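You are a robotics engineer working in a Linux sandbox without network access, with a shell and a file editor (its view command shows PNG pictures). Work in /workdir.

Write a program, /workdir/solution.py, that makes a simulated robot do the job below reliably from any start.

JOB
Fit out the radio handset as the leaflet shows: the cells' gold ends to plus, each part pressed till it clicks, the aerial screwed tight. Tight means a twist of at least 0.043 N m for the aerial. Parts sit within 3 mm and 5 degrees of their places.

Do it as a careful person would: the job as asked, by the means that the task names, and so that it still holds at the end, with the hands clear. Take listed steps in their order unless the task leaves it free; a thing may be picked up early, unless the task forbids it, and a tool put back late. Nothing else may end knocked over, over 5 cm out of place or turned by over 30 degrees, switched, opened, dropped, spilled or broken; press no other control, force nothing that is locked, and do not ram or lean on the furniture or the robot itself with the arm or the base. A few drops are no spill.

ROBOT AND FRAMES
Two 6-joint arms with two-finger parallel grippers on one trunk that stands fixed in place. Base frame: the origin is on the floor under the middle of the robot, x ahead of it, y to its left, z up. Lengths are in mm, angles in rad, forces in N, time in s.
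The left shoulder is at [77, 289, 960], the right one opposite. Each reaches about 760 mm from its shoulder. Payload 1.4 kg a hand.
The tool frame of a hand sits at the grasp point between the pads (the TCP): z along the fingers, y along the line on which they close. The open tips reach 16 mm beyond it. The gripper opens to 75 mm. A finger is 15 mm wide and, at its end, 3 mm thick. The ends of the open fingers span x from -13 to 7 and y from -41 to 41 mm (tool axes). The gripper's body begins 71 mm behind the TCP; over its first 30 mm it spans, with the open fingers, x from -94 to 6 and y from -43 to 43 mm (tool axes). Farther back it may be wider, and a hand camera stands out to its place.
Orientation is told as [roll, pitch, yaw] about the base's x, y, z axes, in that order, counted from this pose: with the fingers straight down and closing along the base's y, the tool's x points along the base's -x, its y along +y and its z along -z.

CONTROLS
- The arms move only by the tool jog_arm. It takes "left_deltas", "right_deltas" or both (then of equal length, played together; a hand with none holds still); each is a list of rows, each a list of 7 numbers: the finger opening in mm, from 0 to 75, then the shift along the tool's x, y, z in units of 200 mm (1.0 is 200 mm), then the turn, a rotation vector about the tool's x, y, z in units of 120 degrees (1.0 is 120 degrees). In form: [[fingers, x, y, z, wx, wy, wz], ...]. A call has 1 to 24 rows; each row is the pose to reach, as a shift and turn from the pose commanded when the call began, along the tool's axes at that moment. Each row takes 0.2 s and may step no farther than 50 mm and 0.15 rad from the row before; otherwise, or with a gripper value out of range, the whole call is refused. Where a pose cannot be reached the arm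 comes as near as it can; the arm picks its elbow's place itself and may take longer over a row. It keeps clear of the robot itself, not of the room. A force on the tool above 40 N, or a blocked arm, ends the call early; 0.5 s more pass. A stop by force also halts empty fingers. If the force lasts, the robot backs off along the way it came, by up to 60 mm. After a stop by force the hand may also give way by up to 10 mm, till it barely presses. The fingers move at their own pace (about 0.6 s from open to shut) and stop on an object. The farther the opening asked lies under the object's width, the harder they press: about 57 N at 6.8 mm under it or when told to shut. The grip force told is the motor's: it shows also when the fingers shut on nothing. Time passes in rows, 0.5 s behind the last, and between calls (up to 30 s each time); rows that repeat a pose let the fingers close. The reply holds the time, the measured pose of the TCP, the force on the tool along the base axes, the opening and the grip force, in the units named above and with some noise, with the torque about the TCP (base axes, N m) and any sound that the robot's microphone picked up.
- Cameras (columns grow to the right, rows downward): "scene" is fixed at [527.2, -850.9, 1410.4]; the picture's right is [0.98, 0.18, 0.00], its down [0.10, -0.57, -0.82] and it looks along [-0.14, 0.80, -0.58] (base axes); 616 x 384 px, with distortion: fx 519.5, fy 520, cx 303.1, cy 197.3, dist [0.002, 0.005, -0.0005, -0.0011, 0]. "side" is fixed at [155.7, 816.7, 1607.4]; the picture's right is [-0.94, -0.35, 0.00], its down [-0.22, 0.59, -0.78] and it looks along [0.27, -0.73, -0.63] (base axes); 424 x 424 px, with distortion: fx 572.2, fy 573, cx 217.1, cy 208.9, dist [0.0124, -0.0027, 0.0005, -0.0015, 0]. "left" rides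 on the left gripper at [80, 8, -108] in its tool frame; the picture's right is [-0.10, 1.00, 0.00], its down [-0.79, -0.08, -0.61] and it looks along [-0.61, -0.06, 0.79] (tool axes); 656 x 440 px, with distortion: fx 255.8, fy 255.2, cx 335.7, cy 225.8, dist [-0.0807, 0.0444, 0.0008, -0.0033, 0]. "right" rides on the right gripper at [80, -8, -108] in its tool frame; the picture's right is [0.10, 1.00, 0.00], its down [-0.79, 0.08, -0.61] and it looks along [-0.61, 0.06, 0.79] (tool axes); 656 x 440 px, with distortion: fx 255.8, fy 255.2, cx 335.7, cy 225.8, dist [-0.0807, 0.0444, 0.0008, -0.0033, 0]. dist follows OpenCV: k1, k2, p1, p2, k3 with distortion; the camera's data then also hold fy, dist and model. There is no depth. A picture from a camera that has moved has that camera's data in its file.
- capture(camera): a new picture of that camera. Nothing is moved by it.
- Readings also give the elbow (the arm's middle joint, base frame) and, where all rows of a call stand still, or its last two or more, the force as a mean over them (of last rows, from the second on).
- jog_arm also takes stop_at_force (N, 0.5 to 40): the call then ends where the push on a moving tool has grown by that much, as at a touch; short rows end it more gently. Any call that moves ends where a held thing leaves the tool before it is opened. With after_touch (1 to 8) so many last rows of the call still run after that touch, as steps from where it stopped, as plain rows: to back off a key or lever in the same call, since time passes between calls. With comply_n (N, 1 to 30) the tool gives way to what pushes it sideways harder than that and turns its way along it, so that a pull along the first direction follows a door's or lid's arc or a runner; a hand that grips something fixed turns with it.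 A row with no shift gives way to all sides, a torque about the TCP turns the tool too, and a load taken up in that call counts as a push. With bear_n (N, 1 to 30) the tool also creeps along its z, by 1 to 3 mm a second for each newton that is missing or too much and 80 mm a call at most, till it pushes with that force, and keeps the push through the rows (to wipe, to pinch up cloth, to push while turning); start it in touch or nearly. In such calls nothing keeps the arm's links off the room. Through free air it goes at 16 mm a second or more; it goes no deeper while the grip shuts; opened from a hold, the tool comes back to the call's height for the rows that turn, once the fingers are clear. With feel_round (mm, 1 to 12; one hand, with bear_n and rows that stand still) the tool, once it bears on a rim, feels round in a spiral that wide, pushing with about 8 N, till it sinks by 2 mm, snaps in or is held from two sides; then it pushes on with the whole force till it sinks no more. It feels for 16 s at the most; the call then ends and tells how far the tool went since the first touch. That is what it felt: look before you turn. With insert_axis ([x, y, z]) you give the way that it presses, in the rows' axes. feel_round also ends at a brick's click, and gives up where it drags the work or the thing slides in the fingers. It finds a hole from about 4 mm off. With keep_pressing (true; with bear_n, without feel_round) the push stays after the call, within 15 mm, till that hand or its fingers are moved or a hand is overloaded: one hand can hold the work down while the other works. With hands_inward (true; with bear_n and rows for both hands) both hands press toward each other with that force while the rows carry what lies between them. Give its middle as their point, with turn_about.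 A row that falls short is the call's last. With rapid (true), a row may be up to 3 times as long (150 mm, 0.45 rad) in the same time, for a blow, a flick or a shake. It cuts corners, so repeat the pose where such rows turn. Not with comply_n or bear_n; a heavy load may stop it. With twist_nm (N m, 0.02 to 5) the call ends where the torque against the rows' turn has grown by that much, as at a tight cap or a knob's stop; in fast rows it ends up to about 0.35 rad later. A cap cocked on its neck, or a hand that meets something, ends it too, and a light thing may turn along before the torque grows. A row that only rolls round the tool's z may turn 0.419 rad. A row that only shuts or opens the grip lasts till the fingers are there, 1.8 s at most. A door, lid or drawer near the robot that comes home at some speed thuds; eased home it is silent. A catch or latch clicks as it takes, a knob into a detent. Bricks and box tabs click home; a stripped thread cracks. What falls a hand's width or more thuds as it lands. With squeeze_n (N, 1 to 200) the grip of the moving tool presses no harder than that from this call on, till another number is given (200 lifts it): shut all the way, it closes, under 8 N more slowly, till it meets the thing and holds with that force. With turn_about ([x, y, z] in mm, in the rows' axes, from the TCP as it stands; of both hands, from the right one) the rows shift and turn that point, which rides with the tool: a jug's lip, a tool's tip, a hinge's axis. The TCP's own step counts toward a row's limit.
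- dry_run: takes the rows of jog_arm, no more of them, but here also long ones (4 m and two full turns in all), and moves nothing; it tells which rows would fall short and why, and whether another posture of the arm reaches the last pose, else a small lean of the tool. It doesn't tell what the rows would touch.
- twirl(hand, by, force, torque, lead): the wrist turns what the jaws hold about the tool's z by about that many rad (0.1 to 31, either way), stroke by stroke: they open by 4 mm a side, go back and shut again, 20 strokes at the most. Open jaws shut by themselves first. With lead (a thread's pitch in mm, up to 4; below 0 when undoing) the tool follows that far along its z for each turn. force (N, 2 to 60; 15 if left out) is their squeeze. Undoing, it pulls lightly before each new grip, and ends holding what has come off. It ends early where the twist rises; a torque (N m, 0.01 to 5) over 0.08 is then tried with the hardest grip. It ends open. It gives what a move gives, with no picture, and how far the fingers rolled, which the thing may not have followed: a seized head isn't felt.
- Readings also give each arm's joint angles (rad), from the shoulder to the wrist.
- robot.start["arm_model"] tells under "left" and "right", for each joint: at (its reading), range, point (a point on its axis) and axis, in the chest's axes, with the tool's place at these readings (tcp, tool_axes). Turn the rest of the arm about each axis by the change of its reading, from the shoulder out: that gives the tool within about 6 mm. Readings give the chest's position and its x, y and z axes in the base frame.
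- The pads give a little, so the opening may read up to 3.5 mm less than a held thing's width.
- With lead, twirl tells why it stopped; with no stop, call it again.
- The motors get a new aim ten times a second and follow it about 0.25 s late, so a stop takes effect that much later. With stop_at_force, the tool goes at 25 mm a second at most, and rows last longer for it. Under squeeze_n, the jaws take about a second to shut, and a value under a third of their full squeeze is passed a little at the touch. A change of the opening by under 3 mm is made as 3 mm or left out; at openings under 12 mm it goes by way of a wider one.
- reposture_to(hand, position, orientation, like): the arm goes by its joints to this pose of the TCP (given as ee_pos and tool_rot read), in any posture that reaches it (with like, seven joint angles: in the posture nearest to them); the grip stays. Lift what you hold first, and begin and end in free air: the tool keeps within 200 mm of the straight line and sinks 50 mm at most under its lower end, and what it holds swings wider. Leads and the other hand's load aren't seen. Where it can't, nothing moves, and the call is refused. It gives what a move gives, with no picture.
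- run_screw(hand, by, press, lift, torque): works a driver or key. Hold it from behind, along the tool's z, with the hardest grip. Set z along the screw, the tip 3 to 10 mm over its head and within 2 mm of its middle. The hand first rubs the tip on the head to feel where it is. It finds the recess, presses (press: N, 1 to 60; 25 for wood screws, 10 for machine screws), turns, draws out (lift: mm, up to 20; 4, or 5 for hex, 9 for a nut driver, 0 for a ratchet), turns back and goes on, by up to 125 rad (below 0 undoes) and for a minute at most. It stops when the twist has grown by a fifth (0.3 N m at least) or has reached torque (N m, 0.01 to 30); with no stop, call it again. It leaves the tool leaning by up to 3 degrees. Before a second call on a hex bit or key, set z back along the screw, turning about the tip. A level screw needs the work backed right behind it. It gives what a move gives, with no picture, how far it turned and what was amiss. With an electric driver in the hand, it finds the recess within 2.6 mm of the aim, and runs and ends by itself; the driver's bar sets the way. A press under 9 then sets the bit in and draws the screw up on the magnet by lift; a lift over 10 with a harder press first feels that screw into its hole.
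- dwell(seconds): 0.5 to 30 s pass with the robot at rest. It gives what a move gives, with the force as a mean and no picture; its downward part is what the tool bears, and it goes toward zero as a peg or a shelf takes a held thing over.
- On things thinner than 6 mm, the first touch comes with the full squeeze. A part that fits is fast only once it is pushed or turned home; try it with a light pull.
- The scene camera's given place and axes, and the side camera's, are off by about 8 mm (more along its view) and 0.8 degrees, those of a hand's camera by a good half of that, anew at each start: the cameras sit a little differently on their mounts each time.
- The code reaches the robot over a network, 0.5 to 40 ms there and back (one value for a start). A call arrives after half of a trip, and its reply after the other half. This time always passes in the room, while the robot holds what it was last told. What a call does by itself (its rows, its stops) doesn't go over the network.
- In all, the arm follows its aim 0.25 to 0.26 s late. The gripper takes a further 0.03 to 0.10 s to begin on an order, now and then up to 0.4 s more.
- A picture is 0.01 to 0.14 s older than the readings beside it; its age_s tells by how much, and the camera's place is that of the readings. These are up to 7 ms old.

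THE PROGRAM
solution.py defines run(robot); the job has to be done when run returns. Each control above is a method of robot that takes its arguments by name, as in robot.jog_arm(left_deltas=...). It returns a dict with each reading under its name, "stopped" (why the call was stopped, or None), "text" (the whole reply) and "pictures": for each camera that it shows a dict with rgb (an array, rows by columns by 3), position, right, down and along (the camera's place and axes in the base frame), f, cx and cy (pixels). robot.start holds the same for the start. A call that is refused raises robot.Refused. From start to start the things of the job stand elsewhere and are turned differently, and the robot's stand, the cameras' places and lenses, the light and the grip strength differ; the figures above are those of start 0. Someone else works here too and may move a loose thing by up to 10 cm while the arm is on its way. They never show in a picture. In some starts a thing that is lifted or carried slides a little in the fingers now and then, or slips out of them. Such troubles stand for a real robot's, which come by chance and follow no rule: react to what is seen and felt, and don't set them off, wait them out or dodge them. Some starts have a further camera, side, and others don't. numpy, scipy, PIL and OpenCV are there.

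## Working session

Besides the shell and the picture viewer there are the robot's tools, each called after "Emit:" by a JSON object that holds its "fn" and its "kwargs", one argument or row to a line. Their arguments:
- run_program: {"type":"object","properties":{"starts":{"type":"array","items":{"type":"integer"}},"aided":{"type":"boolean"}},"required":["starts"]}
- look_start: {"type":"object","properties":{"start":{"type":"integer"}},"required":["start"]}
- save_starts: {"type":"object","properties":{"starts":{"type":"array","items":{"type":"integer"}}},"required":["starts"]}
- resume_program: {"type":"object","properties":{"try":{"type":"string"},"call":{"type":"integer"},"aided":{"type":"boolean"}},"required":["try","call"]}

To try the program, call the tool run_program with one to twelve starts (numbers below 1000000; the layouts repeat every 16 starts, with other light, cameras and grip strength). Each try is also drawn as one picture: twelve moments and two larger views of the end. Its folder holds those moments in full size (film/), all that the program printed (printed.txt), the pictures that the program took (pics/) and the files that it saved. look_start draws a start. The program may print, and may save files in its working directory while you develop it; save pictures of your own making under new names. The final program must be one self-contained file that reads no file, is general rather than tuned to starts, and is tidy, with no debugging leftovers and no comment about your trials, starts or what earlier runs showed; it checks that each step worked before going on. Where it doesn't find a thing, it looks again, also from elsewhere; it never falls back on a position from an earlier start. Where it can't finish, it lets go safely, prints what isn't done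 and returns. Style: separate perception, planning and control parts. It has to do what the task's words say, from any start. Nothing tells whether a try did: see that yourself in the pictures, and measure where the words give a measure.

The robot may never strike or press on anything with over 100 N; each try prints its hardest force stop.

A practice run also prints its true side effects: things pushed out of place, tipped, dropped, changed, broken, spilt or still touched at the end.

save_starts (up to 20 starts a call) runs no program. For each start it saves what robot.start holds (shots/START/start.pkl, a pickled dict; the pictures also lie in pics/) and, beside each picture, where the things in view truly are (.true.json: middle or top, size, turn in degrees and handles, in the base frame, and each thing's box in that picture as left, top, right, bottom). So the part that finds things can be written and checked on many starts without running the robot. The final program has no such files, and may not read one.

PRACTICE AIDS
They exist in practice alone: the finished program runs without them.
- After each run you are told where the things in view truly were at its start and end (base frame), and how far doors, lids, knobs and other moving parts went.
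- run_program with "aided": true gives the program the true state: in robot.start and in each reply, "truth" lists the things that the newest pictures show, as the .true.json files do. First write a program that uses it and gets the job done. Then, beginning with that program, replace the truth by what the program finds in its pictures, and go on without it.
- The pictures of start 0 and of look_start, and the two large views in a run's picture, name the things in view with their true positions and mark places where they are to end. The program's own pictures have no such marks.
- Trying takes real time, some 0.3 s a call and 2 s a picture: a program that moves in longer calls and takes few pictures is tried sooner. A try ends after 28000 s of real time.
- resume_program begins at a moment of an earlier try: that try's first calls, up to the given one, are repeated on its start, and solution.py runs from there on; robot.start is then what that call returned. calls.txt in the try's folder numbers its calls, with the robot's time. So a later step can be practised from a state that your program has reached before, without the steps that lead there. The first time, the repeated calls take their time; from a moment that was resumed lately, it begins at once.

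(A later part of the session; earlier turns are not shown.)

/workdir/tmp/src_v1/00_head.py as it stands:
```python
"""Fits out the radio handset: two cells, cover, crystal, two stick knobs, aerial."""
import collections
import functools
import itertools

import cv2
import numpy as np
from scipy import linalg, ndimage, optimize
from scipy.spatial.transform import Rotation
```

```bash
cd /workdir && cat src/45_bench.py src/40_arm.py
```

```text
# ======================================================================================
# Control: getting about, and keeping track of the table
# ======================================================================================

Shot = collections.namedtuple("Shot", "side motors drive view")


class Load:
    """A part between the fingers; held is its pose in the tool's frame."""

    def __init__(self, part, hold, held, width, known):
        self.part, self.hold, self.held, self.width, self.known = part, hold, held, width, known
        self.anchor, self.downs = held, []


class Bench:
    """The two arms at the table, and what they know about it."""

    def __init__(self, robot):
        self.arms = {side: Arm(robot, side) for side in SIDES}
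        self.arm, self.load, self.world, self.rng = self.arms["right"], None, None, np.random.default_rng(0)
        self.parked = set()

    @property
    def models(self):
        return {side: arm.model for side, arm in self.arms.items()}

    def use(self, side):
        """Makes an arm the working one, with the other out of its way."""
        if self.arm.side != side:
            self.park()
        self.arm = self.arms[side]
        self.parked.discard(side)
        return self.arm

    def park(self):
        if self.arm.side not in self.parked:
            self.travel(park_pose(self.arm.side))
            self.parked.add(self.arm.side)

    def travel(self, T, opening=None):
        """Moves the working hand, with its load, round the things on the table to pose T."""
        arm, load, path = self.arm, self.load, [self.arm.reach(T)]
        if self.world:
            balls = hand_balls(max(arm.width, opening or 0.0))
            if load:
                balls = np.vstack([balls, part_balls(load.part.kind, load.held)])
            path = free_path(arm.model, arm.joints, path[0], balls, self.world, self.world.boxes(load and load.part))
        if path is None:
            raise Trouble("there is no free way for the %s hand" % arm.side)
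        arm.follow(path, opening)

    def rise(self, height, opening=None):
        self.arm.glide(raised(self.arm.model, self.arm.tool, height), opening)

    def tool_for(self, place):
        """The tool's pose that brings the load to a place given in the handset's frame."""
        return self.world.handset @ place @ inverse(self.load.held)

    def past_load(self, view):
        """The view without the load."""
        load = self.load
        return view.hide([apply(self.arm.tool @ load.held, solid) for solid in load.part.kind.solids]) if load else view

    def tour(self, side, postures):
        """Shots from these high postures of an arm."""
        arm, gate, shots = self.use(side), survey_poses(side)[1], []
        self.travel(gate, None if self.load else WIDE_OPEN)
        for q in postures:
            arm.follow([q])
            view = self.past_load(arm.look())
            shots.append(Shot(side, arm.motors, arm.drive, view))
        arm.follow([arm.reach(gate)])
        return shots

    def survey(self, stray=0.0):
        """Shots of the whole table, from poses that stray by so many mm from the usual ones."""
        shots = []
        for side in [self.arm.side] + [side for side in SIDES if side != self.arm.side and not self.load]:
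            shots += self.tour(side, survey_postures(self.models[side], stray, self.rng))
        return shots

    def close_survey(self, handset):
        """Shots of the handset from all sides."""
        return [shot for side in sorted(SIDES, key=lambda side: side != self.arm.side)
                for shot in self.tour(side, calibration_postures(self.models[side], handset, 8, self.rng))]

    def get_ready(self):
        """Learns where the hands truly are, and where the things lie."""
        for arm in self.arms.values():
            arm.follow([arm.reach(park_pose(arm.side))])
        for attempt in range(4):
            shots = self.survey(40.0 * attempt)
            if not (sightings := sight_handset(shots)):
                continue
            near = self.close_survey(calibrate(self.models, sightings, {})[1])
            shots, sightings = shots + near, sightings + sight_handset(near)
            fingers = {side: measure_mount([shot.view for shot in shots if shot.side == side], model.told_mount,
                                           WIDE_OPEN) for side, model in self.models.items()}
            models, handset, misfit = calibrate(self.models, sightings, fingers)
            #D print("calibrated", len(sightings), "misfit %.2f" % misfit, handset[:3, 3], np.degrees(heading_of(handset)), [bool(f) for f in fingers.values()])
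            if misfit < 2.2 + attempt:
                break
        else:
            raise Trouble("the handset was not found")
        for side, arm in self.arms.items():
            arm.model = models[side]
        for side, motors, drive, view in shots:
            view.pose = models[side].camera(motors, drive)
            view.hidden = hand_mask(view, models[side].mount, WIDE_OPEN)
        self.world = World(handset)
        self.world.take_stock([shot.view for shot in shots], self.rng)

    def look_round(self, attempt):
        """Finds the handset and the loose parts anew."""
        shots = self.survey(25.0 * min(attempt, 3))
        if attempt and not self.load:
            shots += self.close_survey(self.world.handset)
        sightings = sight_handset(shots)
        if sightings:
            self.world.handset = mean_handset(self.models, sightings, self.world.table)
        if not self.load:
            self.world.take_stock([shot.view for shot in shots], self.rng, 0.07 * min(attempt, 3))

    def see_handset(self, view, doubt):
        """Updates the handset's pose from a near view. Returns how far it had moved, None if it does not show."""
        world, view = self.world, self.past_load(view)
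        others = world.others(self.load and self.load.part)
        view = view.hide([apply(T, solid) for kind, T in others for solid in kind.solids])
        found = track_handset(view, inverse(world.handset) @ view.pose, max(doubt, 3.0))
        if found is None and doubt > 3:
            found, doubt = find_handset(view), 100.0
        #D if found is None: print("    handset not seen"); snap("nohandset", view)
        if found is None:
            return None
        before, world.handset = world.handset, place_handset(view, *found, world.handset, world.table, doubt)
        #D log("    handset moved", deg(inverse(before) @ world.handset))
        return np.linalg.norm(apply(world.handset, RING_PLACES) - apply(before, RING_PLACES), axis=1).max()

    def see_part(self, part, doubt):
        """Updates a loose part's pose from a new view. Returns how far it had moved, None if it does not show."""
        view = self.world.isolate(self.arm.look(), part, part.pose)
        found = spot_part(view, part.kind, part.pose, doubt)
        #D snap("part", view, [(part.pose if found is None else found, part.kind.pieces)]); log("    part", None if found is None else deg(shift(*-part.pose[:3, 3]) @ found @ inverse(pose(part.pose[:3, :3]))))
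        if found is None:
            return None
        before, part.pose = part.pose, found
        return np.linalg.norm((found - before)[:3, 3])

    def see_load(self, view):
        """Updates how the load sits between the fingers; returns how far it had slid."""
        arm, load = self.arm, self.load
        self.feel_load()
        view = self.world.isolate(view, load.part, arm.tool @ load.held)
        before, load.downs = load.held, load.downs[-1:] + [-arm.tool[2, :3]]
        if found := spot_held_part(view, arm.model.mount, load.part.kind, load.anchor, load.downs):
            load.held, load.anchor = found[0], found[0] if found[1] else load.anchor
        #D snap("held", view, [(arm.tool @ load.held, load.part.kind.pieces)]); log("    held", found and found[1], (load.held - before)[:3, 3], np.degrees(untwist(load.held @ inverse(before))[3:]), "w %.1f" % arm.width)
        return np.linalg.norm((load.held - before)[:3, 3])

    def feel_load(self):
        """Checks by the fingers' opening that the load is still there."""
        load = self.load
        if load and self.arm.width < load.width - 3.0:
            self.load, load.part.pose = None, None
            raise Lost("the %s slipped out of the fingers" % load.part.name)


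# ======================================================================================
# Control: one arm
# ======================================================================================

FRICTION = np.array([9.0, 28.0, 18.0, 16.0, 15.0, 13.0]) / 1000    # how far a moving joint trails its aim
STIFFNESS = np.array([80.0, 80.0, 80.0, 10.0, 10.0, 10.0]) * 1000  # N mm per rad
RUN_UP = np.array([14.0, 25.0, 22.0, 25.0, 28.0, 25.0]) / 1000     # joint travel that makes a stroke repeatable


class Trouble(Exception):
    """A step did not go as it should."""


class Lost(Trouble):
    """A thing is not where it should be."""


class Arm:
    """An arm with its gripper and camera. It is aimed joint by joint, ahead of its friction."""

    def __init__(self, robot, side):
        self.robot, self.side, self.opening = robot, side, WIDE_OPEN
        self.clicks, self.whites, self.stroke_bias = 0, [], np.zeros((2, 6))
        self._read(robot.start)
        self.aim, self.drive, self.aim_known = self.motors, np.zeros(6), False
        picture = robot.start["pictures"].get(side) or robot.capture(camera=side)["pictures"][side]
        self.model = ArmModel(side, inverse(forward(side, self.motors)) @ View(picture).pose)

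    def _read(self, reply):
        side, self.reply = self.side, reply
        rotation = Rotation.from_euler("xyz", reply[side + "_tool_rot"]).as_matrix() @ FINGERS_DOWN
        self.motors = backward(side, pose(rotation, reply[side + "_ee_pos"]))
        self.width = reply[side + "_width"]
        self.force = np.array(reply.get(side + "_mean force", reply[side + "_force"]), float)
        self.clicks += any(word in str(reply.get("heard", "")) for word in ("snap", "click"))

    @property
    def joints(self):
        return self.model.joints(self.motors, self.drive)

    @property
    def tool(self):
        return self.model.tool(self.joints)

    def reach(self, T):
        """Joint angles for a true tool pose."""
        q = self.model.solve(T)
        if np.min(self.model.room(q)) < 0.01:
            raise Trouble("a pose is out of reach")
        return q

    def look(self):
        picture = self.robot.capture(camera=self.side)["pictures"][self.side]
        self.whites.append(white_of(picture))
        view = View(picture, np.median(self.whites, 0))
        view.pose, view.hidden = self.tool @ self.model.mount, hand_mask(view, self.model.mount, self.width)
        return view

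    def regain_aim(self):
        """After a stop the robot's aim is no longer known: sets it anew where the tool is."""
        T = forward(self.side, self.motors)
        angles = Rotation.from_matrix(T[:3, :3] @ FINGERS_DOWN).as_euler("xyz")
        self.aim = self.motors
        try:
            self._read(self.robot.reposture_to(hand=self.side, position=T[:3, 3].tolist(), orientation=angles.tolist(),
                                               like=np.insert(self.motors, 2, 0.0).tolist()))
            self.aim_known = True
        except self.robot.Refused:
            self.aim_known = False

    def play(self, aims, opening=None, **options):
        """Sends motor aims as rows, with further rows between those that lie far apart."""
        self.opening = self.opening if opening is None else float(np.clip(opening, 0, WIDE_OPEN))
        way = [self.aim]
        for aim in aims:
            step = jacobian(self.side, (aim + way[-1]) / 2) @ (aim - way[-1])
            count = int(max(np.linalg.norm(step[:3]) / 38, np.linalg.norm(step[3:]) / 0.12)) + 1
            way += list(np.linspace(way[-1], aim, count + 1)[1:])
        for first in range(1, len(way), 24):
            part, before = np.array(way[first:first + 24]), self.motors
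            deltas = untwist(inverse(forward(self.side, self.aim)) @ forward(self.side, part))
            rows = np.insert(deltas / np.repeat([200, np.radians(120)], 3), 0, self.opening, axis=1)
            try:
                self._read(self.robot.jog_arm(**{self.side + "_deltas": rows.tolist()}, **options))
            except self.robot.Refused as refusal:
                raise Trouble("the %s arm refused a move: %s" % (self.side, refusal))
            self.aim = part[-1]
            moved = np.abs(self.motors - before) > 0.004
            self.drive = np.where(moved | (len(part) > 5), np.tanh((self.aim - self.motors) / 0.003), self.drive)
            if self.reply["stopped"] or any("out of reach" in key for key in self.reply):
                self.aim, self.aim_known = self.motors, False
                raise Trouble("the %s arm stopped: %s" % (self.side, self.reply["stopped"] or "out of reach"))

    def follow(self, path, opening=None, step=45.0):
        """Moves through joint angles, at most step mm a row and slower toward the end."""
        if not self.aim_known:
            self.regain_aim()
        path = np.vstack([self.joints, path])
        run = np.append(0, np.cumsum(np.linalg.norm(np.diff(path, axis=0) * LEVERS, axis=1) + 1e-6))
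        share = np.linspace(0, 1, int(1.4 * run[-1] / step) + 4)
        at = run[-1] * (1 - (1 - share) ** 1.4)
        way = np.stack([np.interp(at, run, column) for column in path.T], -1)
        drive = np.tanh(np.diff(way, axis=0) / np.diff(at)[:, None] * run[-1] / 0.004)
        aims = self.model.motors(way[1:], drive) + 0.85 * FRICTION * drive
        self.play([*aims, aims[-1]], opening)

    def glide(self, T, opening=None, step=15.0):
        """Moves the tool along a straight line."""
        self.follow(self.reach(blend(self.tool, T, np.linspace(0, 1, 9)[1:])), opening, step)

    def grip(self, opening, **options):
        self.play([self.aim] * 3, opening, **options)

    def slopes(self, q, point):
        """Shift of a point of the tool, and the tool's turn, for each joint."""
        slopes = jacobian(self.side, q)
        slopes[:3] += np.cross(slopes[3:].T, forward(self.side, q)[:3, :3] @ point).T
        return np.vstack([self.model.base[:3, :3] @ slopes[:3], self.model.base[:3, :3] @ slopes[3:]])

    def rest(self):
        """Aims that leave every joint where it is, held by its friction."""
        return self.motors + 0.3 * FRICTION * self.drive

    def stroke(self, q, run):
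        """Backs the joints off by their runs and brings them to q; those without a run rest."""
        signs, drive = np.sign(run), self.drive
        target, slot = self.model.motors(q, signs), (np.int32(signs < 0), np.arange(6))
        back, start, end = (np.where(signs, aim, self.rest()) for aim in (
            target - run + FRICTION * np.tanh((target - run - self.motors) / 0.01), target - run + 0.3 * signs * FRICTION,
            target + 0.8 * signs * FRICTION - self.stroke_bias[slot]))
        self.play([(self.aim + back) / 2, back, back, *np.linspace(start, end, 5), end, end])
        self.drive = np.where(signs, signs, drive)
        self.stroke_bias[slot] += 0.2 * np.abs(signs) * np.clip(self.motors - target, -0.01, 0.01)

    def run_from_above(self, q, point, height=16.0):
        """Runs for all joints that together bring a point of the tool straight down."""
        slopes, options = self.slopes(q, point)[:3], []
        for signs in block(*[(-1, 1)] * 6):
            steps = slopes * signs * RUN_UP
            more, lack = optimize.nnls(np.vstack([steps, np.eye(6)]), np.append(-height * Z - steps.sum(1), np.zeros(6)))
            options.append((lack + 0.3 * np.maximum(steps[2] * (1 + more), 0).sum(), signs * RUN_UP * (1 + more)))
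        return min(options, key=lambda option: option[0])[1]

    def settle(self, T, point, tolerance, tries=4):
        """Brings a point of the tool down to where it lies at pose T, with all joints; returns the miss."""
        if not self.aim_known:
            self.regain_aim()
        q = self.reach(T)
        for attempt in range(tries):
            self.stroke(q, self.run_from_above(q, point))
            miss = np.linalg.norm(apply(self.tool, point) - apply(T, point))
            if miss < tolerance * (1 + 0.2 * attempt):
                break
        return miss

    def landing(self, point, level):
        """Where a point of the tool meets a level if the shoulder alone lowers it."""
        place, way = apply(self.tool, point), self.slopes(self.joints, point)[:3, 1]
        return place + way * (level - place[2]) / way[2]

    def trim(self, point, goal, tolerance, tries=6):
        """Swings the wrist, or the elbow if the wrist would only do what the shoulder does, till the shoulder
        alone would lower a point of the tool onto the goal."""
        slopes = self.slopes(self.joints, point)[:3]
        effects = slopes[:2] - np.outer(slopes[:2, 1] / slopes[2, 1], slopes[2])
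        used = [3 if np.linalg.norm(effects[:, 3]) > 0.9 * abs(slopes[2, 3]) else 2, 4]
        for _ in range(tries):
            error = (goal - self.landing(point, goal[2]))[:2]
            if np.linalg.norm(error) < tolerance:
                break
            q, run, steps = self.joints, np.zeros(6), np.linalg.solve(effects[:, used], error)
            needed = np.abs(steps) * np.linalg.norm(effects[:, used], axis=0) > 0.6 * tolerance
            q[used] += steps
            run[used] = needed * RUN_UP[used] * np.where(slopes[2, used] > 0, -1, 1)
            self.stroke(q, run)

    def lower(self, point, depth):
        """Lowers a point of the tool by the shoulder alone."""
        slope, drive, start = -self.slopes(self.joints, point)[2, 1], self.drive, self.rest()
        start[1] = self.motors[1] + 0.6 * FRICTION[1]
        goal, end = self.motors[1] + depth / slope, start + np.eye(6)[1] * (depth / slope + 0.2 * FRICTION[1])
        self.play([*np.linspace(start, end, 4), end])
        for _ in range(2):
            if (goal - self.motors[1]) * slope > 0.8:
                self.play([self.aim + np.eye(6)[1] * (goal - self.motors[1])] * 2)
        self.drive = np.where(np.arange(6) == 1, 1.0, drive)

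    def push(self, point, force, ahead=0.0):
        """Bears down on a point of the tool, which may give way by so many mm before the force fades."""
        slopes = self.slopes(self.joints, point)
        way = np.linalg.lstsq(slopes, np.append(-ahead * Z, np.zeros(3)), rcond=None)[0]
        aim = self.motors + way - force * slopes[2] / STIFFNESS
        drive = self.drive
        self.play([*np.linspace(self.aim, aim, 4)[1:], aim])
        self.drive = drive

    def wind(self, point, angle, press=0.0, twist=None):
        """Turns the tool about the upright through one of its points while it bears down with a force.
        Returns whether the turn ended early because the torque against it grew by twist N m."""
        angles = np.linspace(0, angle, int(abs(angle) / 0.08) + 3)
        q = self.reach(about(apply(self.tool, point), angles) @ self.tool)
        drive = np.tanh(np.diff(q, axis=0) / 0.001)
        load = press * np.array([self.slopes(joints, point)[2] for joints in q[1:]]) / STIFFNESS
        aims = self.model.motors(q[1:], drive) + 0.85 * FRICTION * drive - load
        try:
            self.play([*aims, aims[-1]], **({"twist_nm": twist} if twist else {}))
        except Trouble:
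            if twist and any(word in str(self.reply["stopped"]) for word in ("twist", "torque")):
                return True
            raise
        return False
```

```bash
cd /workdir && cat src/00_head.py src/10_geometry.py src/31_clearance.py
```

```text
"""Fits out the radio handset: two cells, cover, crystal, two stick knobs, aerial."""
import collections
import copy
import functools
import itertools
import operator

import cv2
import numpy as np
from scipy import linalg, ndimage, optimize
from scipy.spatial.transform import Rotation


# ======================================================================================
# Geometry and kinematics. Poses are 4 x 4 matrices in mm; most helpers take batches.
# ======================================================================================

X, Y, Z = np.eye(3)
FINGERS_DOWN = np.diag([-1.0, 1.0, -1.0])
SIDES = {"left": 1, "right": -1}
JOINT_LOW = np.array([-2.58, -1.535, 0.55, -1.535, 0.035, -2.059])
JOINT_HIGH = np.array([3.01, 2.059, 3.054, 1.535, 3.106, 2.059])
ARM_BASE = np.array([60.0, 300.0, 960.0])
SHOULDER, UPPER_ARM, FOREARM, WRIST, HAND = 20.0, 264.0, (245.0, 60.0), 74.0, (166.3, 44.0)


def unit(v):
    return v / np.maximum(np.linalg.norm(v, axis=-1, keepdims=True), 1e-12)


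def pose(rotation=np.eye(3), position=(0.0, 0.0, 0.0)):
    rotation, position = np.asarray(rotation, float), np.asarray(position, float)
    out = np.zeros(np.broadcast_shapes(rotation.shape[:-2], position.shape[:-1]) + (4, 4))
    out[..., :3, :3], out[..., :3, 3], out[..., 3, 3] = rotation, position, 1.0
    return out


def shift(x=0.0, y=0.0, z=0.0):
    return pose(position=np.stack(np.broadcast_arrays(x, y, z), -1))


def turn(axis, angle):
    """Pose that turns about an axis through the origin."""
    vector = np.asarray(axis, float) * np.asarray(angle, float)[..., None]
    matrix = Rotation.from_rotvec(vector.reshape(-1, 3)).as_matrix()
    return pose(matrix.reshape(vector.shape[:-1] + (3, 3)))


def about(point, angle):
    """Pose that turns about the upright through a point."""
    return pose(position=point) @ turn(Z, angle) @ pose(position=-point)


def twist(v):
    """Pose from three shifts and a rotation vector."""
    v = np.asarray(v, float)
    return pose(position=v[..., :3]) @ turn(v[..., 3:], 1.0)


def untwist(T):
    vector = Rotation.from_matrix(T[..., :3, :3].reshape(-1, 3, 3)).as_rotvec()
    return np.concatenate([T[..., :3, 3], vector.reshape(T.shape[:-2] + (3,))], -1)


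def inverse(T):
    back = np.swapaxes(T[..., :3, :3], -1, -2)
    return pose(back, -(back @ T[..., :3, 3:])[..., 0])


def apply(T, points):
    """Points (... x 3) under one pose, or points (n x 3) under a batch of poses."""
    offset = T[:3, 3] if T.ndim == 2 else T[..., None, :3, 3]
    return np.asarray(points, float) @ np.swapaxes(T[..., :3, :3], -1, -2) + offset


def blend(start, end, fractions):
    """Poses along the straight way from start to end."""
    fractions = np.asarray(fractions, float)
    turning = untwist(inverse(start) @ end)[3:]
    way = start @ turn(turning, fractions)
    way[..., :3, 3] = start[:3, 3] + fractions[..., None] * (end - start)[:3, 3]
    return way


def tilt_of(T):
    """Angle between a pose's z axis and the upright."""
    return np.arccos(np.clip(T[..., 2, 2], -1.0, 1.0))


def heading_of(T):
    return np.arctan2(T[..., 1, 0], T[..., 0, 0])


def link_poses(side, q):
    """Frames of the six joints and of the tool."""
    sign, q = SIDES[side], np.moveaxis(np.asarray(q, float), -1, 0)
    steps = (pose(position=ARM_BASE * (1, sign, 1)) @ turn(-sign * Z, q[0]),
             shift(x=SHOULDER) @ turn(Y, q[1]),
             shift(z=UPPER_ARM) @ turn(Y, q[2] - np.pi / 2),
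             shift(FOREARM[0], 0.0, FOREARM[1]) @ turn(Y, q[3]),
             shift(x=WRIST) @ turn(sign * Z, q[4] - np.pi / 2),
             turn(-sign * X, q[5]),
             shift(HAND[0], 0.0, -HAND[1]) @ turn(Y, np.pi / 2))
    return list(itertools.accumulate(steps, np.matmul))


def forward(side, q):
    return link_poses(side, q)[-1]


def jacobian(side, q):
    """Shift and turn of the tool (base axes) for each joint."""
    sign, frames = SIDES[side], link_poses(side, q)
    axes = np.stack([f[..., :3, :3] @ a for f, a in zip(frames, (-sign * Z, Y, Y, Y, sign * Z, -sign * X))], -2)
    levers = np.stack([frames[-1][..., :3, 3] - f[..., :3, 3] for f in frames[:6]], -2)
    return np.swapaxes(np.concatenate([np.cross(axes, levers), axes], -1), -1, -2)


def backward(side, T):
    """Elbow-up joint angles for tool poses; NaN where they are out of reach."""
    sign, x, z = SIDES[side], T[..., :3, 0], T[..., :3, 2]
    wrist = T[..., :3, 3] - HAND[1] * x - HAND[0] * z - ARM_BASE * (1, sign, 1)
    azimuth = np.arctan2(wrist[..., 1], wrist[..., 0])
    out = unit(wrist * (1, 1, 0))
    across = np.cross(Z, out)
    pitch = np.arctan2(-z[..., 2], (z * out).sum(-1))
    along = np.cos(pitch)[..., None] * out - np.sin(pitch)[..., None] * Z
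    knuckle = wrist - WRIST * along
    radius, height, forearm = (knuckle * out).sum(-1) - SHOULDER, knuckle[..., 2], np.hypot(*FOREARM)
    cosine = (radius ** 2 + height ** 2 - UPPER_ARM ** 2 - forearm ** 2) / (2 * UPPER_ARM * forearm)
    bend = np.arccos(np.where(np.abs(cosine) <= 1, cosine, np.nan))
    lean = np.arctan2(radius, height) - np.arctan2(forearm * np.sin(bend), UPPER_ARM + forearm * np.cos(bend))
    elbow = bend + np.arctan2(FOREARM[1], FOREARM[0])
    under = np.cross(across, along)
    roll = np.arctan2((np.cross(under, x) * z).sum(-1), (under * x).sum(-1))
    swing = np.arcsin(np.clip((z * across).sum(-1), -1, 1))
    return np.stack([-sign * azimuth, lean, elbow, pitch - lean - elbow + np.pi / 2,
                     np.pi / 2 + sign * swing, -sign * roll], -1)


def joint_room(q):
    """Distance of the nearest joint from its limit; -1 where there is no posture."""
    return np.nan_to_num(np.minimum(q - JOINT_LOW, JOINT_HIGH - q).min(-1), nan=-1.0)


def robust_fit(residuals, start, steps, prior, rounds=4):
    """Gauss-Newton fit that discounts outliers.

    residuals maps a batch of parameter vectors to errors in standard deviations, prior is the
    information on the parameters' being zero. Returns the parameters, the information that the
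    errors gave on them, and the last errors."""
    x, steps = np.array(start, float), np.asarray(steps, float)
    for _ in range(rounds):
        errors = residuals(x + np.vstack([np.zeros(len(x)), np.diag(steps)]))
        slopes = (errors[1:] - errors[0]) / steps[:, None]
        scale = max(2.0, 2.0 * np.median(np.abs(errors[0])))
        weighted = slopes / (1 + (errors[0] / scale) ** 2)
        information = weighted @ slopes.T
        x -= np.linalg.solve(information + prior, weighted @ errors[0] + prior @ x)
    return x, information, residuals(x[None])[0]


def spread(*sigmas):
    """Information matrix of independent parameters with these standard deviations."""
    return np.diag(1.0 / np.square(np.hstack(sigmas)))


# ======================================================================================
# Planning: the things on the table, and how near the arm comes to them
# ======================================================================================

HANDSET_BODY = ((-85, 85), (-56, 56), (0, FACE))
# spans of what stands on the face: socket, boss, stud, and on each side stick, bay wall and cell clips
HANDSET_SOLIDS = ([((-51.5, -28.5), (33.5, 48.5), (FACE, 38)), ((-9, 9), (31, 49), (FACE, 34)),
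                   ((-3, 3), (37, 43), (FACE, 42))]
                  + [span for x in (-1, 1) for span in (
                      ((60 * x - 11, 60 * x + 11), (-19, 3), (FACE, 37)),
                      ((60 * x - 3, 60 * x + 3), (-11, -5), (FACE, 54)),
                      ((28 * x - 2, 28 * x + 2), (-45, 3), (FACE, 46)),
                      ((18.5 * x - 3, 18.5 * x + 3), (-46, 4), (FACE, 40)),
                      ((10 * x - 1.5, 10 * x + 1.5), (-28.5, -13.5), (FACE, 41)))])
# the coloured patches of the face
HANDSET_PATCHES = [("dark", block((-29.5, 29.5), (-46, 4), (FACE, 46))),
                   ("dark", block((-51.5, -28.5), (33.5, 48.5), (FACE, 38))),
                   ("dark", lathe((FACE, 9), (34, 9)) + (0, 40, 0))] + [
    patch for colour, middle in RINGS.items()
    for patch in ((colour, lathe((0, RING_RADIUS)) + middle), ("dark", lathe((0, 15), (12, 4)) + middle))]
DARKS = {"dark", "black", "green"}


class Part:
    """A part of the job: its seat in the handset's frame, and where it lies while it is loose.

    travel is its way from the seat's mouth to home; once within entered mm of home it is inside. The hand has
    to be able to bring it to one of its stops: cells go in aslant, and a push does the last few mm."""

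    def __init__(self, name, kind, seat, travel, entered):
        self.name, self.kind, self.seat, self.travel, self.entered = name, kind, seat, travel, entered
        self.stops = (shift(z=6.6) @ seat @ turn(Y, np.array([0.245, -0.245])) if kind is CELL
                      else shift(z=0.25 * travel) @ seat[None])
        self.pose, self.seated, self.fitted, self.pokes = None, False, False, []


def job_parts():
    """The parts in the leaflet's order."""
    return [Part("first cell", CELL, shift(-0.3, -6, 41), 12.0, 4.5),
            Part("second cell", CELL, shift(-0.3, -36, 41), 12.0, 4.5),
            Part("cover", COVER, shift(0, -21, 41.25), 17.0, 8.0),
            Part("crystal", CRYSTAL, shift(-40, 41, 42), 8.0, 4.5),
            Part("red knob", RED_KNOB, shift(-60, -8, 54.1), 10.0, 5.0),
            Part("blue knob", BLUE_KNOB, shift(60, -8, 54.1), 10.0, 5.0),
            Part("aerial", AERIAL, shift(0, 40, 84), 8.0, 5.3)]


class World:
    """What is known about the table."""

    def __init__(self, handset):
        self.handset, self.table, self.parts = handset, handset[2, 3], job_parts()
        self.holder, self.leaflet, self.clutter, self.ground = None, None, [], np.zeros((0, 3))

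    @property
    def levels(self):
        return self.table, self.table + 2 * HOLDER.half[2]

    def place_of(self, part):
        return self.handset @ part.seat if part.seated else part.pose

    def others(self, part):
        return [(other.kind, self.place_of(other)) for other in self.parts
                if other is not part and self.place_of(other) is not None]

    def boxes(self, without=None):
        boxes = [spanned(self.handset, *spans) for spans in [HANDSET_BODY] + HANDSET_SOLIDS] + self.clutter
        if self.leaflet is not None:
            boxes.append(self.leaflet)
        if self.holder is not None:
            boxes += [Box(self.holder, HOLDER.half), spanned(self.holder, (-27, 27), (-48, 48), (0, 15))]
        return boxes + [Box(T, kind.half) for kind, T in self.others(without)]

    def take_stock(self, views, rng, leniency=0.0):
        """Finds the loose parts and what else is in the way."""
        for kind in dict.fromkeys(part.kind for part in self.parts):
            parts = [part for part in self.parts if part.kind is kind]
            loose, seats = [part for part in parts if not part.seated], [self.place_of(p) for p in parts if p.seated]
            found = find_parts(views, kind, self.levels, (0.45 if kind is CELL else 0.62) - leniency) if loose else []
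            #D if loose: log("  found", kind.name, [(np.round(T[:3, 3]).tolist(), round(float(m), 2)) for T, m in found])
            found = [T for T, _ in found if all(np.linalg.norm((T - seat)[:3, 3]) > 13 for seat in seats)]
            found = sorted(found[:len(loose)], key=lambda T: T[0, 3])
            found += [part.pose for part in loose if part.pose is not None and self.on_handset(part.pose)]
            for part, T in zip(loose, found + [None] * len(loose)):
                part.pose = T
        if holders := find_parts(views, HOLDER, self.levels):
            self.holder = holders[0][0]
        self.clutter, self.leaflet = [], self.leaflet or find_leaflet(views, self.table, rng)
        self.ground = find_ground(views, self.table, [box for box in self.boxes() if box is not self.leaflet])
        self.clutter = find_clutter(views, self.table, self.boxes())

    def isolate(self, view, part, T):
        """The view, blind to the solids that may hide a part at pose T or look like it."""
        solids = [(colour, apply(self.handset, points)) for colour, points in HANDSET_PATCHES]
        solids += [(colour, apply(place, points)) for kind, place in self.others(part)
                   for colour, points in kind.pieces]
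        eye, foot = view.pose[:3, 3], part.kind.foot(T)
        before = [points for _, points in solids if points[:, 2].max() > foot
                  and np.linalg.norm(points.mean(0) - eye) < np.linalg.norm(T[:3, 3] - eye)]
        return view.hide(before, [(own, [points for colour, points in solids if colour == own or {own, colour} <= DARKS])
                                  for own, _ in part.kind.pieces if own])

    def on_handset(self, T):
        return bool(within(T[:3, 3], [spanned(self.handset, *HANDSET_BODY[:2], (FACE, 150))], 0.0))


def finger_balls():
    """Centres and radii of balls that fill the finger on the tool's +y side, y counted from its pad."""
    balls = []
    for z in (13.8, 10.0, 5.5, 0.0, -7.0, -16.0, -27.0, -41.0, -58.0):
        back, front, thick = (np.interp(-z, -FINGER[:, 0], column) for column in FINGER[:, 1:].T)
        balls += [(x, thick / 2, z, thick / 2) for x in np.linspace(back + thick / 2, front - thick / 2, 4)]
    return np.array(balls)


FINGER_BALLS = finger_balls()
# the gripper's body, its motor and its camera
BODY_BALLS = np.array([(x, y, -86, 20) for x in (-8, -44, -80) for y in (-32, 0, 32)]
                      + [(-44, 0, -125, 38), (-44, 0, -166, 42), (15, 0, -130, 22), (50, 0, -128, 22),
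                         (88, 0, -118, 32)])


def hand_balls(opening):
    finger = FINGER_BALLS + (0, opening / 2, 0, 0)
    return np.vstack([finger, finger * (1, -1, 1, 1), BODY_BALLS])


def part_balls(kind, T):
    """Balls that fill a part at pose T."""
    radius = min(kind.half.min(), 8.0)
    spots = block(*(np.linspace(radius - half, half - radius, int(half / radius + 0.5)) for half in kind.half))
    return np.column_stack([apply(T, spots), np.full(len(spots), radius)])


def arm_balls(model, q, balls):
    """Centres and radii of balls that ride with the tool, and of some along the forearm."""
    frames = [model.base @ frame for frame in link_poses(model.side, q)]
    elbow, knuckle, wrist = (frame[..., :3, 3] for frame in frames[2:5])
    links = np.stack([wrist, knuckle, (2 * knuckle + elbow) / 3, (knuckle + 2 * elbow) / 3], -2)
    return np.concatenate([apply(frames[-1], balls[:, :3]), links], -2), np.append(balls[:, 3], [45, 45, 55, 55])


def other_hand(side):
    """A box round the parked hand of the other arm."""
    return spanned(park_pose(side) @ shift(y=-2 * park_pose(side)[1, 3]), (-100, 110), (-60, 60), (-230, 20))


def clearance(centres, radii, boxes, most=40.0):
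    """For each set of balls the least distance to any of the boxes."""
    least = np.full(centres.shape[:-2], most)
    low, high = (centres - radii[:, None]).min(-2), (centres + radii[:, None]).max(-2)
    for box in boxes:
        extent = np.abs(box.pose[:3, :3]) @ box.half + most
        near = ((low < box.pose[:3, 3] + extent) & (high > box.pose[:3, 3] - extent)).all(-1)
        beyond = np.abs(apply(inverse(box.pose), centres[near])) - box.half
        distance = np.sqrt((np.maximum(beyond, 0) ** 2).sum(-1)) + np.minimum(beyond.max(-1), 0) - radii
        least[near] = np.minimum(least[near], distance.min(-1))
    return least


def height_over(centres, radii, level):
    return (centres[..., 2] - radii).min(-1) - level


def raised(model, T, height):
    """The tool's pose so much higher: straight up, else back along the fingers or toward the arm's foot."""
    home = unit((ARM_BASE * (1, SIDES[model.side], 1) - T[:3, 3]) * (1, 1, 0))
    ways = np.array([Z, T[:3, 2] / min(T[2, 2], -0.5), Z + 0.35 * home, Z + home])
    poses = pose(position=height * ways) @ T
    return poses[np.argmax(np.minimum(model.room(model.solve(poses)), 0.04))]


def free_path(model, start, goal, balls, world, boxes):
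    """Joint angles of a low way from start to goal that keeps clear of the boxes, or None."""
    def stations(q):
        T = model.tool(q)
        home = unit((ARM_BASE * (1, SIDES[model.side], 1) - T[:3, 3]) * (1, 1, 0))
        steps = np.array([up * Z + back * home for up in (0, 20, 40, 65, 95, 135, 190) for back in (0, 50, 120)])
        qs = model.solve(pose(position=steps) @ T)
        return np.vstack([q, qs[1:][model.room(qs[1:]) > 0.03]])

    def gaps(way):
        centres, radii = arm_balls(model, way, balls)
        return (np.minimum(clearance(centres, radii, boxes), height_over(centres, radii, world.table)),
                centres[..., :len(balls), 2].min(-1) - world.table)

    def cost(a, b, count):
        a, b = np.broadcast_arrays(a, b)
        way = np.linspace(a, b, count, axis=-2)
        gap, rise = gaps(way)
        wanted = np.minimum(*(end_gap + 0.3 * np.linalg.norm((way - end) * LEVERS, axis=-1)
                              for end, end_gap in zip((start, goal), end_gaps)))
        lack = np.maximum(np.minimum(wanted, 20.0) - gap, 0).max(-1)
        return np.linalg.norm((b - a) * LEVERS, axis=-1) * (1 + rise.mean(-1) / 200) + 60 * lack + 1e4 * (lack > 9)

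    boxes = boxes + [other_hand(model.side)]
    end_gaps, first, last = gaps(np.array([start, goal]))[0], stations(start), stations(goal)
    count = int(np.linalg.norm((goal - start) * LEVERS) / 35) + 5
    total = cost(start, first, 8)[:, None] + cost(first[:, None], last, count) + cost(last, goal, 8)
    if total.min() > 1e4:
        return None
    i, j = np.unravel_index(total.argmin(), total.shape)
    return np.array([first[i], last[j], goal])
```

```bash
cd /workdir && cat src/32_holds.py src/30_survey.py exp/log.py
```

```text
# ======================================================================================
# Planning: how to hold a part, and by way of which resting places it gets to its seat
# ======================================================================================

# the tool's pose in the part's frame, the width between the pads, and what speaks against it
Hold = collections.namedtuple("Hold", "tool width cost")
# how a part is to be taken; with a skew the closing fingers first turn it by that angle
Grip = collections.namedtuple("Grip", "cost side hold tool skew")
TIP_MIDDLE = np.array([0.6, 0.0, TIP])
WIDE_OPEN = 75.0
FINGER_GAP = 6.0
RELAY_COST = 6.0
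HOPELESS = 1e3
AERIAL_GRIP = np.array([0.0, 0.0, -33.0])
TURN_STEP, LONGEST_STROKE, SCREW_OPENING = np.radians(7.5), 13, 28.0


def tip_pose(spot, heading, lean, depth=0.0):
    """Tool pose whose fingertips reach so many mm beyond a spot."""
    return hand_pose(spot, heading, lean) @ pose(position=depth * Z - TIP_MIDDLE)


def pinches(width, headings, leans, spots, depths, cost=0.0):
    """Holds for all of these headings, leans, spots and depths; the earlier depths are the better."""
    return [Hold(tip_pose(spot, heading, lean, depth), width, cost + 0.4 * rank)
            for heading in np.radians(headings) for lean in np.radians(leans)
            for spot in spots for rank, depth in enumerate(depths)]


def turns_about(axis, count):
    return turn(axis, np.linspace(0, 2 * np.pi, count, endpoint=False))


SOME_LEAN, FAR_LEAN = np.arange(-30, 46, 7.5), np.arange(20, 51, 5)
KNOB_HOLDS = pinches(17.5, [0], np.arange(-180, 180, 7.5), [(0, 0, 6.5)], [7, 3.5])
HOLDS = {
    CELL: (pinches(14, [0, 180], SOME_LEAN, [(0, 0, 0)], [4.5, 3, 2])
           + pinches(14, [0, 180], FAR_LEAN, [(-17, 0, 0), (17, 0, 0)], [3], 4.0)
           + pinches(50, [90, 270], [0], [(0, 0, 0)], [3, 1.5], 2.0)),
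    COVER: (pinches(53.8, [0, 180], SOME_LEAN, [(0, 0, 3)], [7])
            + pinches(64.8, [90, 270], SOME_LEAN, [(0, 0, 3)], [7], 0.4)
            + pinches(53.8, [0, 180], FAR_LEAN, [(-22, 0, 4), (22, 0, 4)], [5], 4.0)
            + pinches(64.8, [90, 270], FAR_LEAN, [(0, -17, 4), (0, 17, 4)], [5], 4.0)),
    CRYSTAL: (pinches(16, [90], np.arange(-90, 90, 7.5), [(0, 0, 6)], [4, 2, 0])
              + [hold._replace(tool=turn(X, np.pi / 2) @ hold.tool)
                 for hold in pinches(24, [0], SOME_LEAN, [(0, 0, 0)], [2, 0], 1.0)]),
    RED_KNOB: KNOB_HOLDS,
    BLUE_KNOB: KNOB_HOLDS,
    # nearer to upright than this, the aerial's top would meet the palm
    AERIAL: pinches(14.5, [0], np.r_[-135:-44:7.5, 15:136:7.5], [AERIAL_GRIP], [5, 3]),
}
SCREW_HOLDS = pinches(14.5, [0], [15, 22, 30, 38, 45], [AERIAL_GRIP], [5])
# the turns of a part that make no difference to it
SYMMETRIES = {
    CELL: turns_about(X, 36),
    COVER: turns_about(Z, 2),
    CRYSTAL: np.concatenate([turns_about(Z, 2), turns_about(Z, 2) @ turn(X, np.pi)]),
    RED_KNOB: turns_about(Z, 36),
    BLUE_KNOB: turns_about(Z, 36),
    AERIAL: turns_about(Z, 36),
}


def pose_costs(model, tools, opening, world, boxes):
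    """What speaks against bringing the tool down to each of these poses."""
    costs = np.full(tools.shape[:-2], HOPELESS)
    slant, bank = np.pi - tilt_of(tools), np.abs(tools[..., 2, 1])
    usable = (slant < 1.1) & (bank < 0.3)
    q = model.solve(tools[usable])
    room = np.minimum(model.room(q), model.room(model.solve(shift(z=25) @ tools[usable] @ shift(z=3))) + 0.02)
    centres, radii = arm_balls(model, q[room > 0.06], hand_balls(opening))
    usable[usable], room = room > 0.06, room[room > 0.06]
    radii = radii + np.clip(0.5 * (radii - 2.5), 0, 4)
    gap = np.minimum(clearance(centres, radii, boxes + [other_hand(model.side)], 5.0),
                     3 * height_over(centres, radii, world.table) + 0.5)
    costs[usable] = np.where(gap > 0, 0.1 / (room - 0.03) + 1.5 * slant[usable] ** 2 + 8 * bank[usable]
                             + 1.5 / (np.abs(gap) + 0.5), HOPELESS)
    return costs


def skewed_width(width, skew):
    """How far the fingers have to open for a part that lies askew between them."""
    return width / np.cos(skew) + 20 * np.abs(np.tan(skew))


def squared(held, planned):
    """A part's pose in the tool frame once the pads have centred it and lined it up as in the planned pose."""
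    swing = untwist(held @ inverse(planned))[4]
    return shift(held[0, 3], planned[1, 3], held[2, 3]) @ turn(Y, swing) @ pose(planned[:3, :3])


def resting_places(world, part, count=6):
    """Poses in which a part may be put down for a new grip, on free spots between the other things."""
    kind, spots = part.kind, world.ground
    gap = clearance(spots[:, None] + 8 * Z, np.array([np.linalg.norm(kind.half[:2])]), world.boxes(part), 50.0)
    spots, gap = spots[gap > 14], gap[gap > 14]
    stretch = np.linalg.norm(spots[:, None, :2] - ARM_BASE[:2] * ((1, 1), (1, -1)), axis=-1)
    to_seat = np.linalg.norm(spots - (world.handset @ part.seat)[:3, 3], axis=1)
    worth = gap - np.maximum(stretch - 480, 0) @ (0.15, 0.15) - np.maximum(stretch.min(1) - 480, 0) - 0.05 * to_seat
    chosen = []
    while len(chosen) < count and len(spots):
        chosen.append(spots[worth.argmax()])
        keep = np.linalg.norm(spots - chosen[-1], axis=1) > 60
        spots, worth = spots[keep], worth[keep]
    if kind is CRYSTAL:
        chosen += [apply(T, other.half * Z) for other, T in world.others(part) if other is COVER]
    if kind.axis is Z:
        rests = [kind.rests[0]] + [T @ kind.rests[2] for T in turns_about(Z, 8) if kind is not AERIAL]
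    else:
        headings = turn(Z, np.radians(np.arange(0, 360 if kind is CELL else 180, 22.5)))
        rests = [T @ rest for T in headings for rest in kind.rests[:2]]
    return np.array([pose(position=spot) @ rest for spot in chosen for rest in rests]).reshape(-1, 4, 4)


class Route:
    """The cheapest series of grips that brings a loose part to its seat."""

    def __init__(self, models, world, part):
        self.models, self.world, self.part = models, world, part
        self.holds, self.boxes = HOLDS[part.kind], world.boxes(part)
        self.hold_cost = np.array([hold.cost for hold in self.holds])

    def costs(self, side, places, holds, play=2 * FINGER_GAP, skew=0.0):
        """For each place and hold: the least cost over the part's symmetries, and the tool's pose for it."""
        tools = places[:, None, None] @ SYMMETRIES[self.part.kind] @ np.array([hold.tool for hold in holds])[:, None]
        if skew:
            tools = about(apply(tools, TIP_MIDDLE[None])[..., 0, :], skew) @ tools
        costs, widths = np.full(tools.shape[:3], HOPELESS), skewed_width(np.array([hold.width for hold in holds]), skew)
        for width in set(widths[widths < WIDE_OPEN - FINGER_GAP]):
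            costs[:, widths == width] = pose_costs(self.models[side], tools[:, widths == width],
                                                   min(width + play, WIDE_OPEN), self.world, self.boxes)
        return costs.min(-1), np.take_along_axis(tools, costs.argmin(-1)[..., None, None, None], 2)[:, :, 0]

    def seating(self, side, holds):
        """For each hold the cost of bringing the part to its best stop, and the tool's pose there."""
        costs, tools = self.costs(side, self.world.handset @ self.part.stops, holds, 5.0)
        off_centre = np.array([hold.cost > 3 for hold in holds])
        grazing_view = np.maximum(-tools[..., 2, 0] - 0.55, 0)
        costs = 1.5 * costs + 8 * off_centre + 30 * grazing_view
        return costs.min(0), tools[costs.argmin(0), np.arange(len(holds))]

    def seat_cost(self):
        return {side: self.seating(side, self.holds)[0] for side in self.models}

    def relays(self):
        """Resting places, what it costs to go on from each, and each arm's costs for each hold there."""
        places = resting_places(self.world, self.part)
        costs = {side: self.costs(side, places, self.holds)[0] for side in self.models}
        onward = np.full(len(places), HOPELESS)
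        for _ in range(3):
            onward = RELAY_COST + np.min([(costs[side] + self.hold_cost + self.finish(side, costs, onward)).min(1)
                                          for side in costs], 0)
        return places, onward, costs

    def finish(self, side, costs, onward):
        return np.minimum(self.seat_cost[side], (costs[side] + onward[:, None]).min(0, initial=HOPELESS))

    def grips(self, skew, finish, failed):
        """Each arm's best way to take the part; grips like those that failed count as worse."""
        for side in self.models:
            (costs,), (tools,) = self.costs(side, self.part.pose[None], self.holds, skew=skew)
            costs = costs + self.hold_cost + finish[side] + 8 * abs(skew)
            for grip in failed:
                costs += 2.0 * (grip.side == side) * (np.linalg.norm((tools - grip.tool)[:, :3, :3], axis=(1, 2)) < 0.3)
            best = costs.argmin()
            yield Grip(costs[best], side, self.holds[best], tools[best], skew)

    def grip(self, failed=()):
        """How best to take the part where it lies; None if there is no way."""
        cost = operator.attrgetter("cost")
        best = min(self.grips(0.0, self.seat_cost, failed), key=cost)
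        if best.cost > RELAY_COST + 5:
            _, onward, costs = self.relays
            finish = {side: self.finish(side, costs, onward) for side in self.models}
            best = min((grip for skew in (0.0, -0.3, 0.3, -0.6, 0.6) for grip in self.grips(skew, finish, failed)),
                       key=cost)
        return best if best.cost < HOPELESS else None

    def destination(self, side, hold, may_seat=True):
        """Whether the part in this hold goes to its seat now, and the tool's pose; None if it can go nowhere."""
        (cost,), (tool,) = self.seating(side, [hold])
        options = [(cost if may_seat else HOPELESS, True, tool)]
        if options[0][0] > RELAY_COST + 4:
            places, onward, _ = self.relays
            costs, tools = self.costs(side, places, [hold], 8.0)
            options += zip(costs[:, 0] + np.minimum(onward, 100.0), itertools.repeat(False), tools[:, 0])
        cost, *choice = min(options, key=operator.itemgetter(0))
        return choice if cost < HOPELESS else None


def widest_opening(model, grip, world, boxes):
    """The opening for the way down to a grip: as much play round the part as its neighbours allow."""
    width = skewed_width(grip.hold.width, grip.skew)
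    openings = np.minimum(width + 2 * FINGER_GAP + np.array([8.0, 4.0, 0.0]), WIDE_OPEN)
    costs = [pose_costs(model, grip.tool[None], opening, world, boxes)[0] for opening in openings]
    return next(opening for opening, cost in zip(openings, costs) if cost < costs[-1] + 0.3)


def plan_poke(models, world, part, spot, opening):
    """The arm and the tool's pose, in the handset's frame, to press on a spot of a seated part, and the
    fingertips' lowest point; None if there is no way. A cell is straddled, since tips would slide off it."""
    headings = np.arange(0, 360, 180 if opening else 15)
    headings, leans = np.radians(block(headings, np.arange(-22.5, 46, 7.5))).T
    points = np.column_stack([TIP_MIDDLE[0] + 5.5 * np.sign(leans), 0 * leans, TIP + 0 * leans])
    tools = hand_pose(spot, headings, leans) @ pose(position=-points)
    costs = {side: pose_costs(model, world.handset @ shift(z=2) @ tools, opening, world, world.boxes(part))
             + 2 * np.abs(leans) for side, model in models.items()}
    side = min(costs, key=lambda side: costs[side].min())
    best = costs[side].argmin()
    return (side, tools[best], points[best]) if costs[side][best] < HOPELESS else None


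def poke_spots(part):
    """Where along a part to press, if pressing its middle is not enough."""
    return [0.0, 0.0] if part.kind.half[0] < 20 else [0.0, 17.0, -17.0]


def best_stroke(model, world, part, tool):
    """Of the turns of a tool pose about the aerial's axis, the one from which the hand can turn on clockwise
    the best: that pose, the angle of the stroke and its worth."""
    tools = about((world.handset @ part.seat)[:3, 3], np.arange(0, 2 * np.pi - 0.01, TURN_STEP)) @ tool
    costs = pose_costs(model, shift(z=1.0) @ tools, SCREW_OPENING, world, world.boxes(part))
    ahead = np.array([np.roll(costs, step) for step in range(LONGEST_STROKE + 1)])
    open_way = np.cumprod(ahead < 8.0, 0)
    steps = open_way.sum(0) - 1
    worth = steps - 2 * (ahead * open_way).sum(0) / np.maximum(steps + 1, 1)
    best = np.where(steps < 0, -costs - HOPELESS, worth).argmax()
    return tools[best], max(steps[best], 0) * TURN_STEP, worth[best]


def plan_stroke(models, world, part):
    """The arm, the tool's first pose in the handset's frame and the angle of the best stroke for screwing
    the aerial in; None if there is none."""
    options = [(side, *best_stroke(models[side], world, part, world.handset @ shift(z=1.0) @ part.seat @ hold.tool))
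               for side in models for hold in SCREW_HOLDS]
    options = [option for option in options if option[2] > 0.35]
    if not options:
        return None
    side, tool, angle, _ = max(options, key=operator.itemgetter(3))
    return side, inverse(world.handset) @ tool, angle


# ======================================================================================
# Planning: where to look from
# ======================================================================================

LEVERS = np.array([450.0, 450.0, 380.0, 260.0, 240.0, 220.0])  # mm that the hand sweeps for each rad


def hand_pose(position, heading=0.0, lean=0.0, bank=0.0):
    """Tool pose with the camera behind a heading and the fingers leaning toward it from straight down."""
    return pose(position=position) @ turn(Z, heading) @ turn(Y, -lean) @ turn(X, bank) @ pose(FINGERS_DOWN)


def park_pose(side):
    return hand_pose((320.0, 310.0 * SIDES[side], 1085.0), lean=0.55)


def survey_poses(side):
    """High poses that together show the table in front of an arm."""
    sign = SIDES[side]
    return [hand_pose((x, sign * y, z), sign * heading, lean) for x, y, z, heading, lean in (
        (400, 190, 1010, 0.0, 0.6), (385, 170, 975, 0.0, 0.25), (310, 150, 965, 0.0, 0.0),
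        (310, 20, 965, -0.2, 0.1), (385, 30, 975, -0.2, 0.3), (405, 60, 990, -0.2, 0.55))]


def survey_postures(model, stray, rng):
    """Joint angles for the survey poses, moved at random by up to stray mm."""
    poses = np.array(survey_poses(model.side))
    moved = pose(position=rng.uniform((-stray, -stray, -0.2 * stray), (0.3 * stray, stray, 0), (len(poses), 3))) @ poses
    moved = model.solve(moved @ turn(Z, rng.uniform(-0.01, 0.01, len(poses)) * stray))
    return np.where(model.room(moved)[:, None] > 0.05, moved, model.solve(poses))


def calibration_postures(model, handset, count, rng):
    """Postures as unlike each other as may be that show the whole handset from a safe height."""
    tries = 6000
    places = handset[:3, 3] + rng.uniform((-170, -150, 175), (15, 150, 240), (tries, 3))
    poses = hand_pose(places, rng.uniform(-np.pi, np.pi, tries), rng.uniform(-0.5, 0.7, tries),
                      rng.uniform(-0.45, 0.45, tries))
    q, cameras = model.solve(poses), poses @ model.mount
    seen = apply(inverse(cameras) @ handset, block((-75, 75), (-40, 45), (FACE,)))
    slopes = seen[..., :2] / seen[..., 2:]
    good = ((model.room(q) > 0.15) & (np.abs(slopes[..., 0]).max(1) < 1.0) & (slopes[..., 1].min(1) > -0.8)
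            & (slopes[..., 1].max(1) < -0.08) & (cameras[:, 2, 3] > handset[2, 3] + 210)
            & (cameras[:, 0, 3] < handset[0, 3] + 40) & (SIDES[model.side] * places[:, 1] > -130))
    distance = np.linalg.norm(cameras[:, :3, 3] - handset[:3, 3], axis=1)
    q = q[good][np.argsort(distance[good])[:150]]
    if len(q) == 0:
        return q
    marks, chosen = np.column_stack([q[:, 0], q[:, 1:4].sum(1), q[:, 4], q[:, 5] / 2]), [0]
    while len(chosen) < min(count, len(q)):
        chosen.append(np.linalg.norm(marks[:, None] - marks[chosen], axis=-1).min(1).argmax())
    return q[chosen][np.argsort(q[chosen, 5])]




import pickle,os,re,time,sys
np.set_printoptions(precision=1,suppress=True,linewidth=190,floatmode='fixed')
_LOG=open('log.txt','w')
def log(*a):
    _LOG.write(' '.join(str(x) for x in a)+'\n'); _LOG.flush()
_print=print
def print(*a):
    log(*a)
    if not str(a[0]).startswith(' ') or 'TROUBLE' in str(a[0]) or 'look round' in str(a[0]):
        if not str(a[0]).startswith(('FITTED','calibrated')): _print(*a)
def u8(rgb): return (np.clip(rgb/1.25,0,1)**.8*255).astype(np.uint8)
NPIC=[0]
def snap(name,v,items=(),zoom=2):
    im=u8(v.rgb); im=np.where(v.hidden[...,None]>0,np.uint8(im*.8+np.array([30,0,30])),im); im=cv2.resize(im,None,fx=zoom,fy=zoom,interpolation=cv2.INTER_CUBIC)
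    for T,pcs in items:
        for col,pl,px,o in outline(v,T,pcs):
            e=edge_offsets(v,col,px,o,3)
            for p,k in zip(px,e): cv2.circle(im,tuple(((p+.5)*zoom-.5).round().astype(int).tolist()),1,(0,255,0) if abs(k)<1.3 else (255,0,255) if k!=k else (255,255,0),-1)
    NPIC[0]+=1; cv2.imwrite('d%03d_%s.jpg'%(NPIC[0],name),im[...,::-1]); log('      [d%03d]'%NPIC[0])
    pickle.dump((dict(focal=v.focal,centre=v.centre,dist=v.dist,pose=v.pose,hidden=v.hidden,rgb=v.rgb.astype(np.float16)),[T for T,_ in items]),open('d%03d_%s.pkl'%(NPIC[0],name),'wb'))
def deg(T): v=untwist(T); return np.r_[v[:3],np.degrees(v[3:])]
def lean(T): return np.degrees(np.pi-tilt_of(T))*np.sign(-T[2,0]+1e-6)
_get_ready=Bench.get_ready
def get_ready(self):
    _get_ready(self); w=self.world
    pickle.dump(dict(H=w.handset,models={s:(a.model.told_mount,a.model.errors,a.whites) for s,a in self.arms.items()},parts=[p.pose for p in w.parts],holder=w.holder,leaflet=w.leaflet and tuple(w.leaflet),clutter=[tuple(b) for b in w.clutter],ground=w.ground),open('world.pkl','wb'))
Bench.get_ready=get_ready
_TRUTH={}
_look=Arm.look
def look(self):
    cap=self.robot.capture
    class R:
        def __getattr__(s,k): return getattr(robot,k)
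        def capture(s,**k):
            r=cap(**k); _TRUTH['t']=r.get('truth') or []; return r
    robot=self.robot; self.robot=R()
    try: return _look(self)
    finally: self.robot=robot
Arm.look=look
def tell(*names):
    t=_TRUTH.get('t',[]); t=t if isinstance(t,list) else t.get('things',[])
    s=[(x['name'][:8],x['centre'],x.get('yaw'),x.get('tilt')) for x in t if any(n in x['name'] for n in names)]
    if s: log('     T',*s)
```

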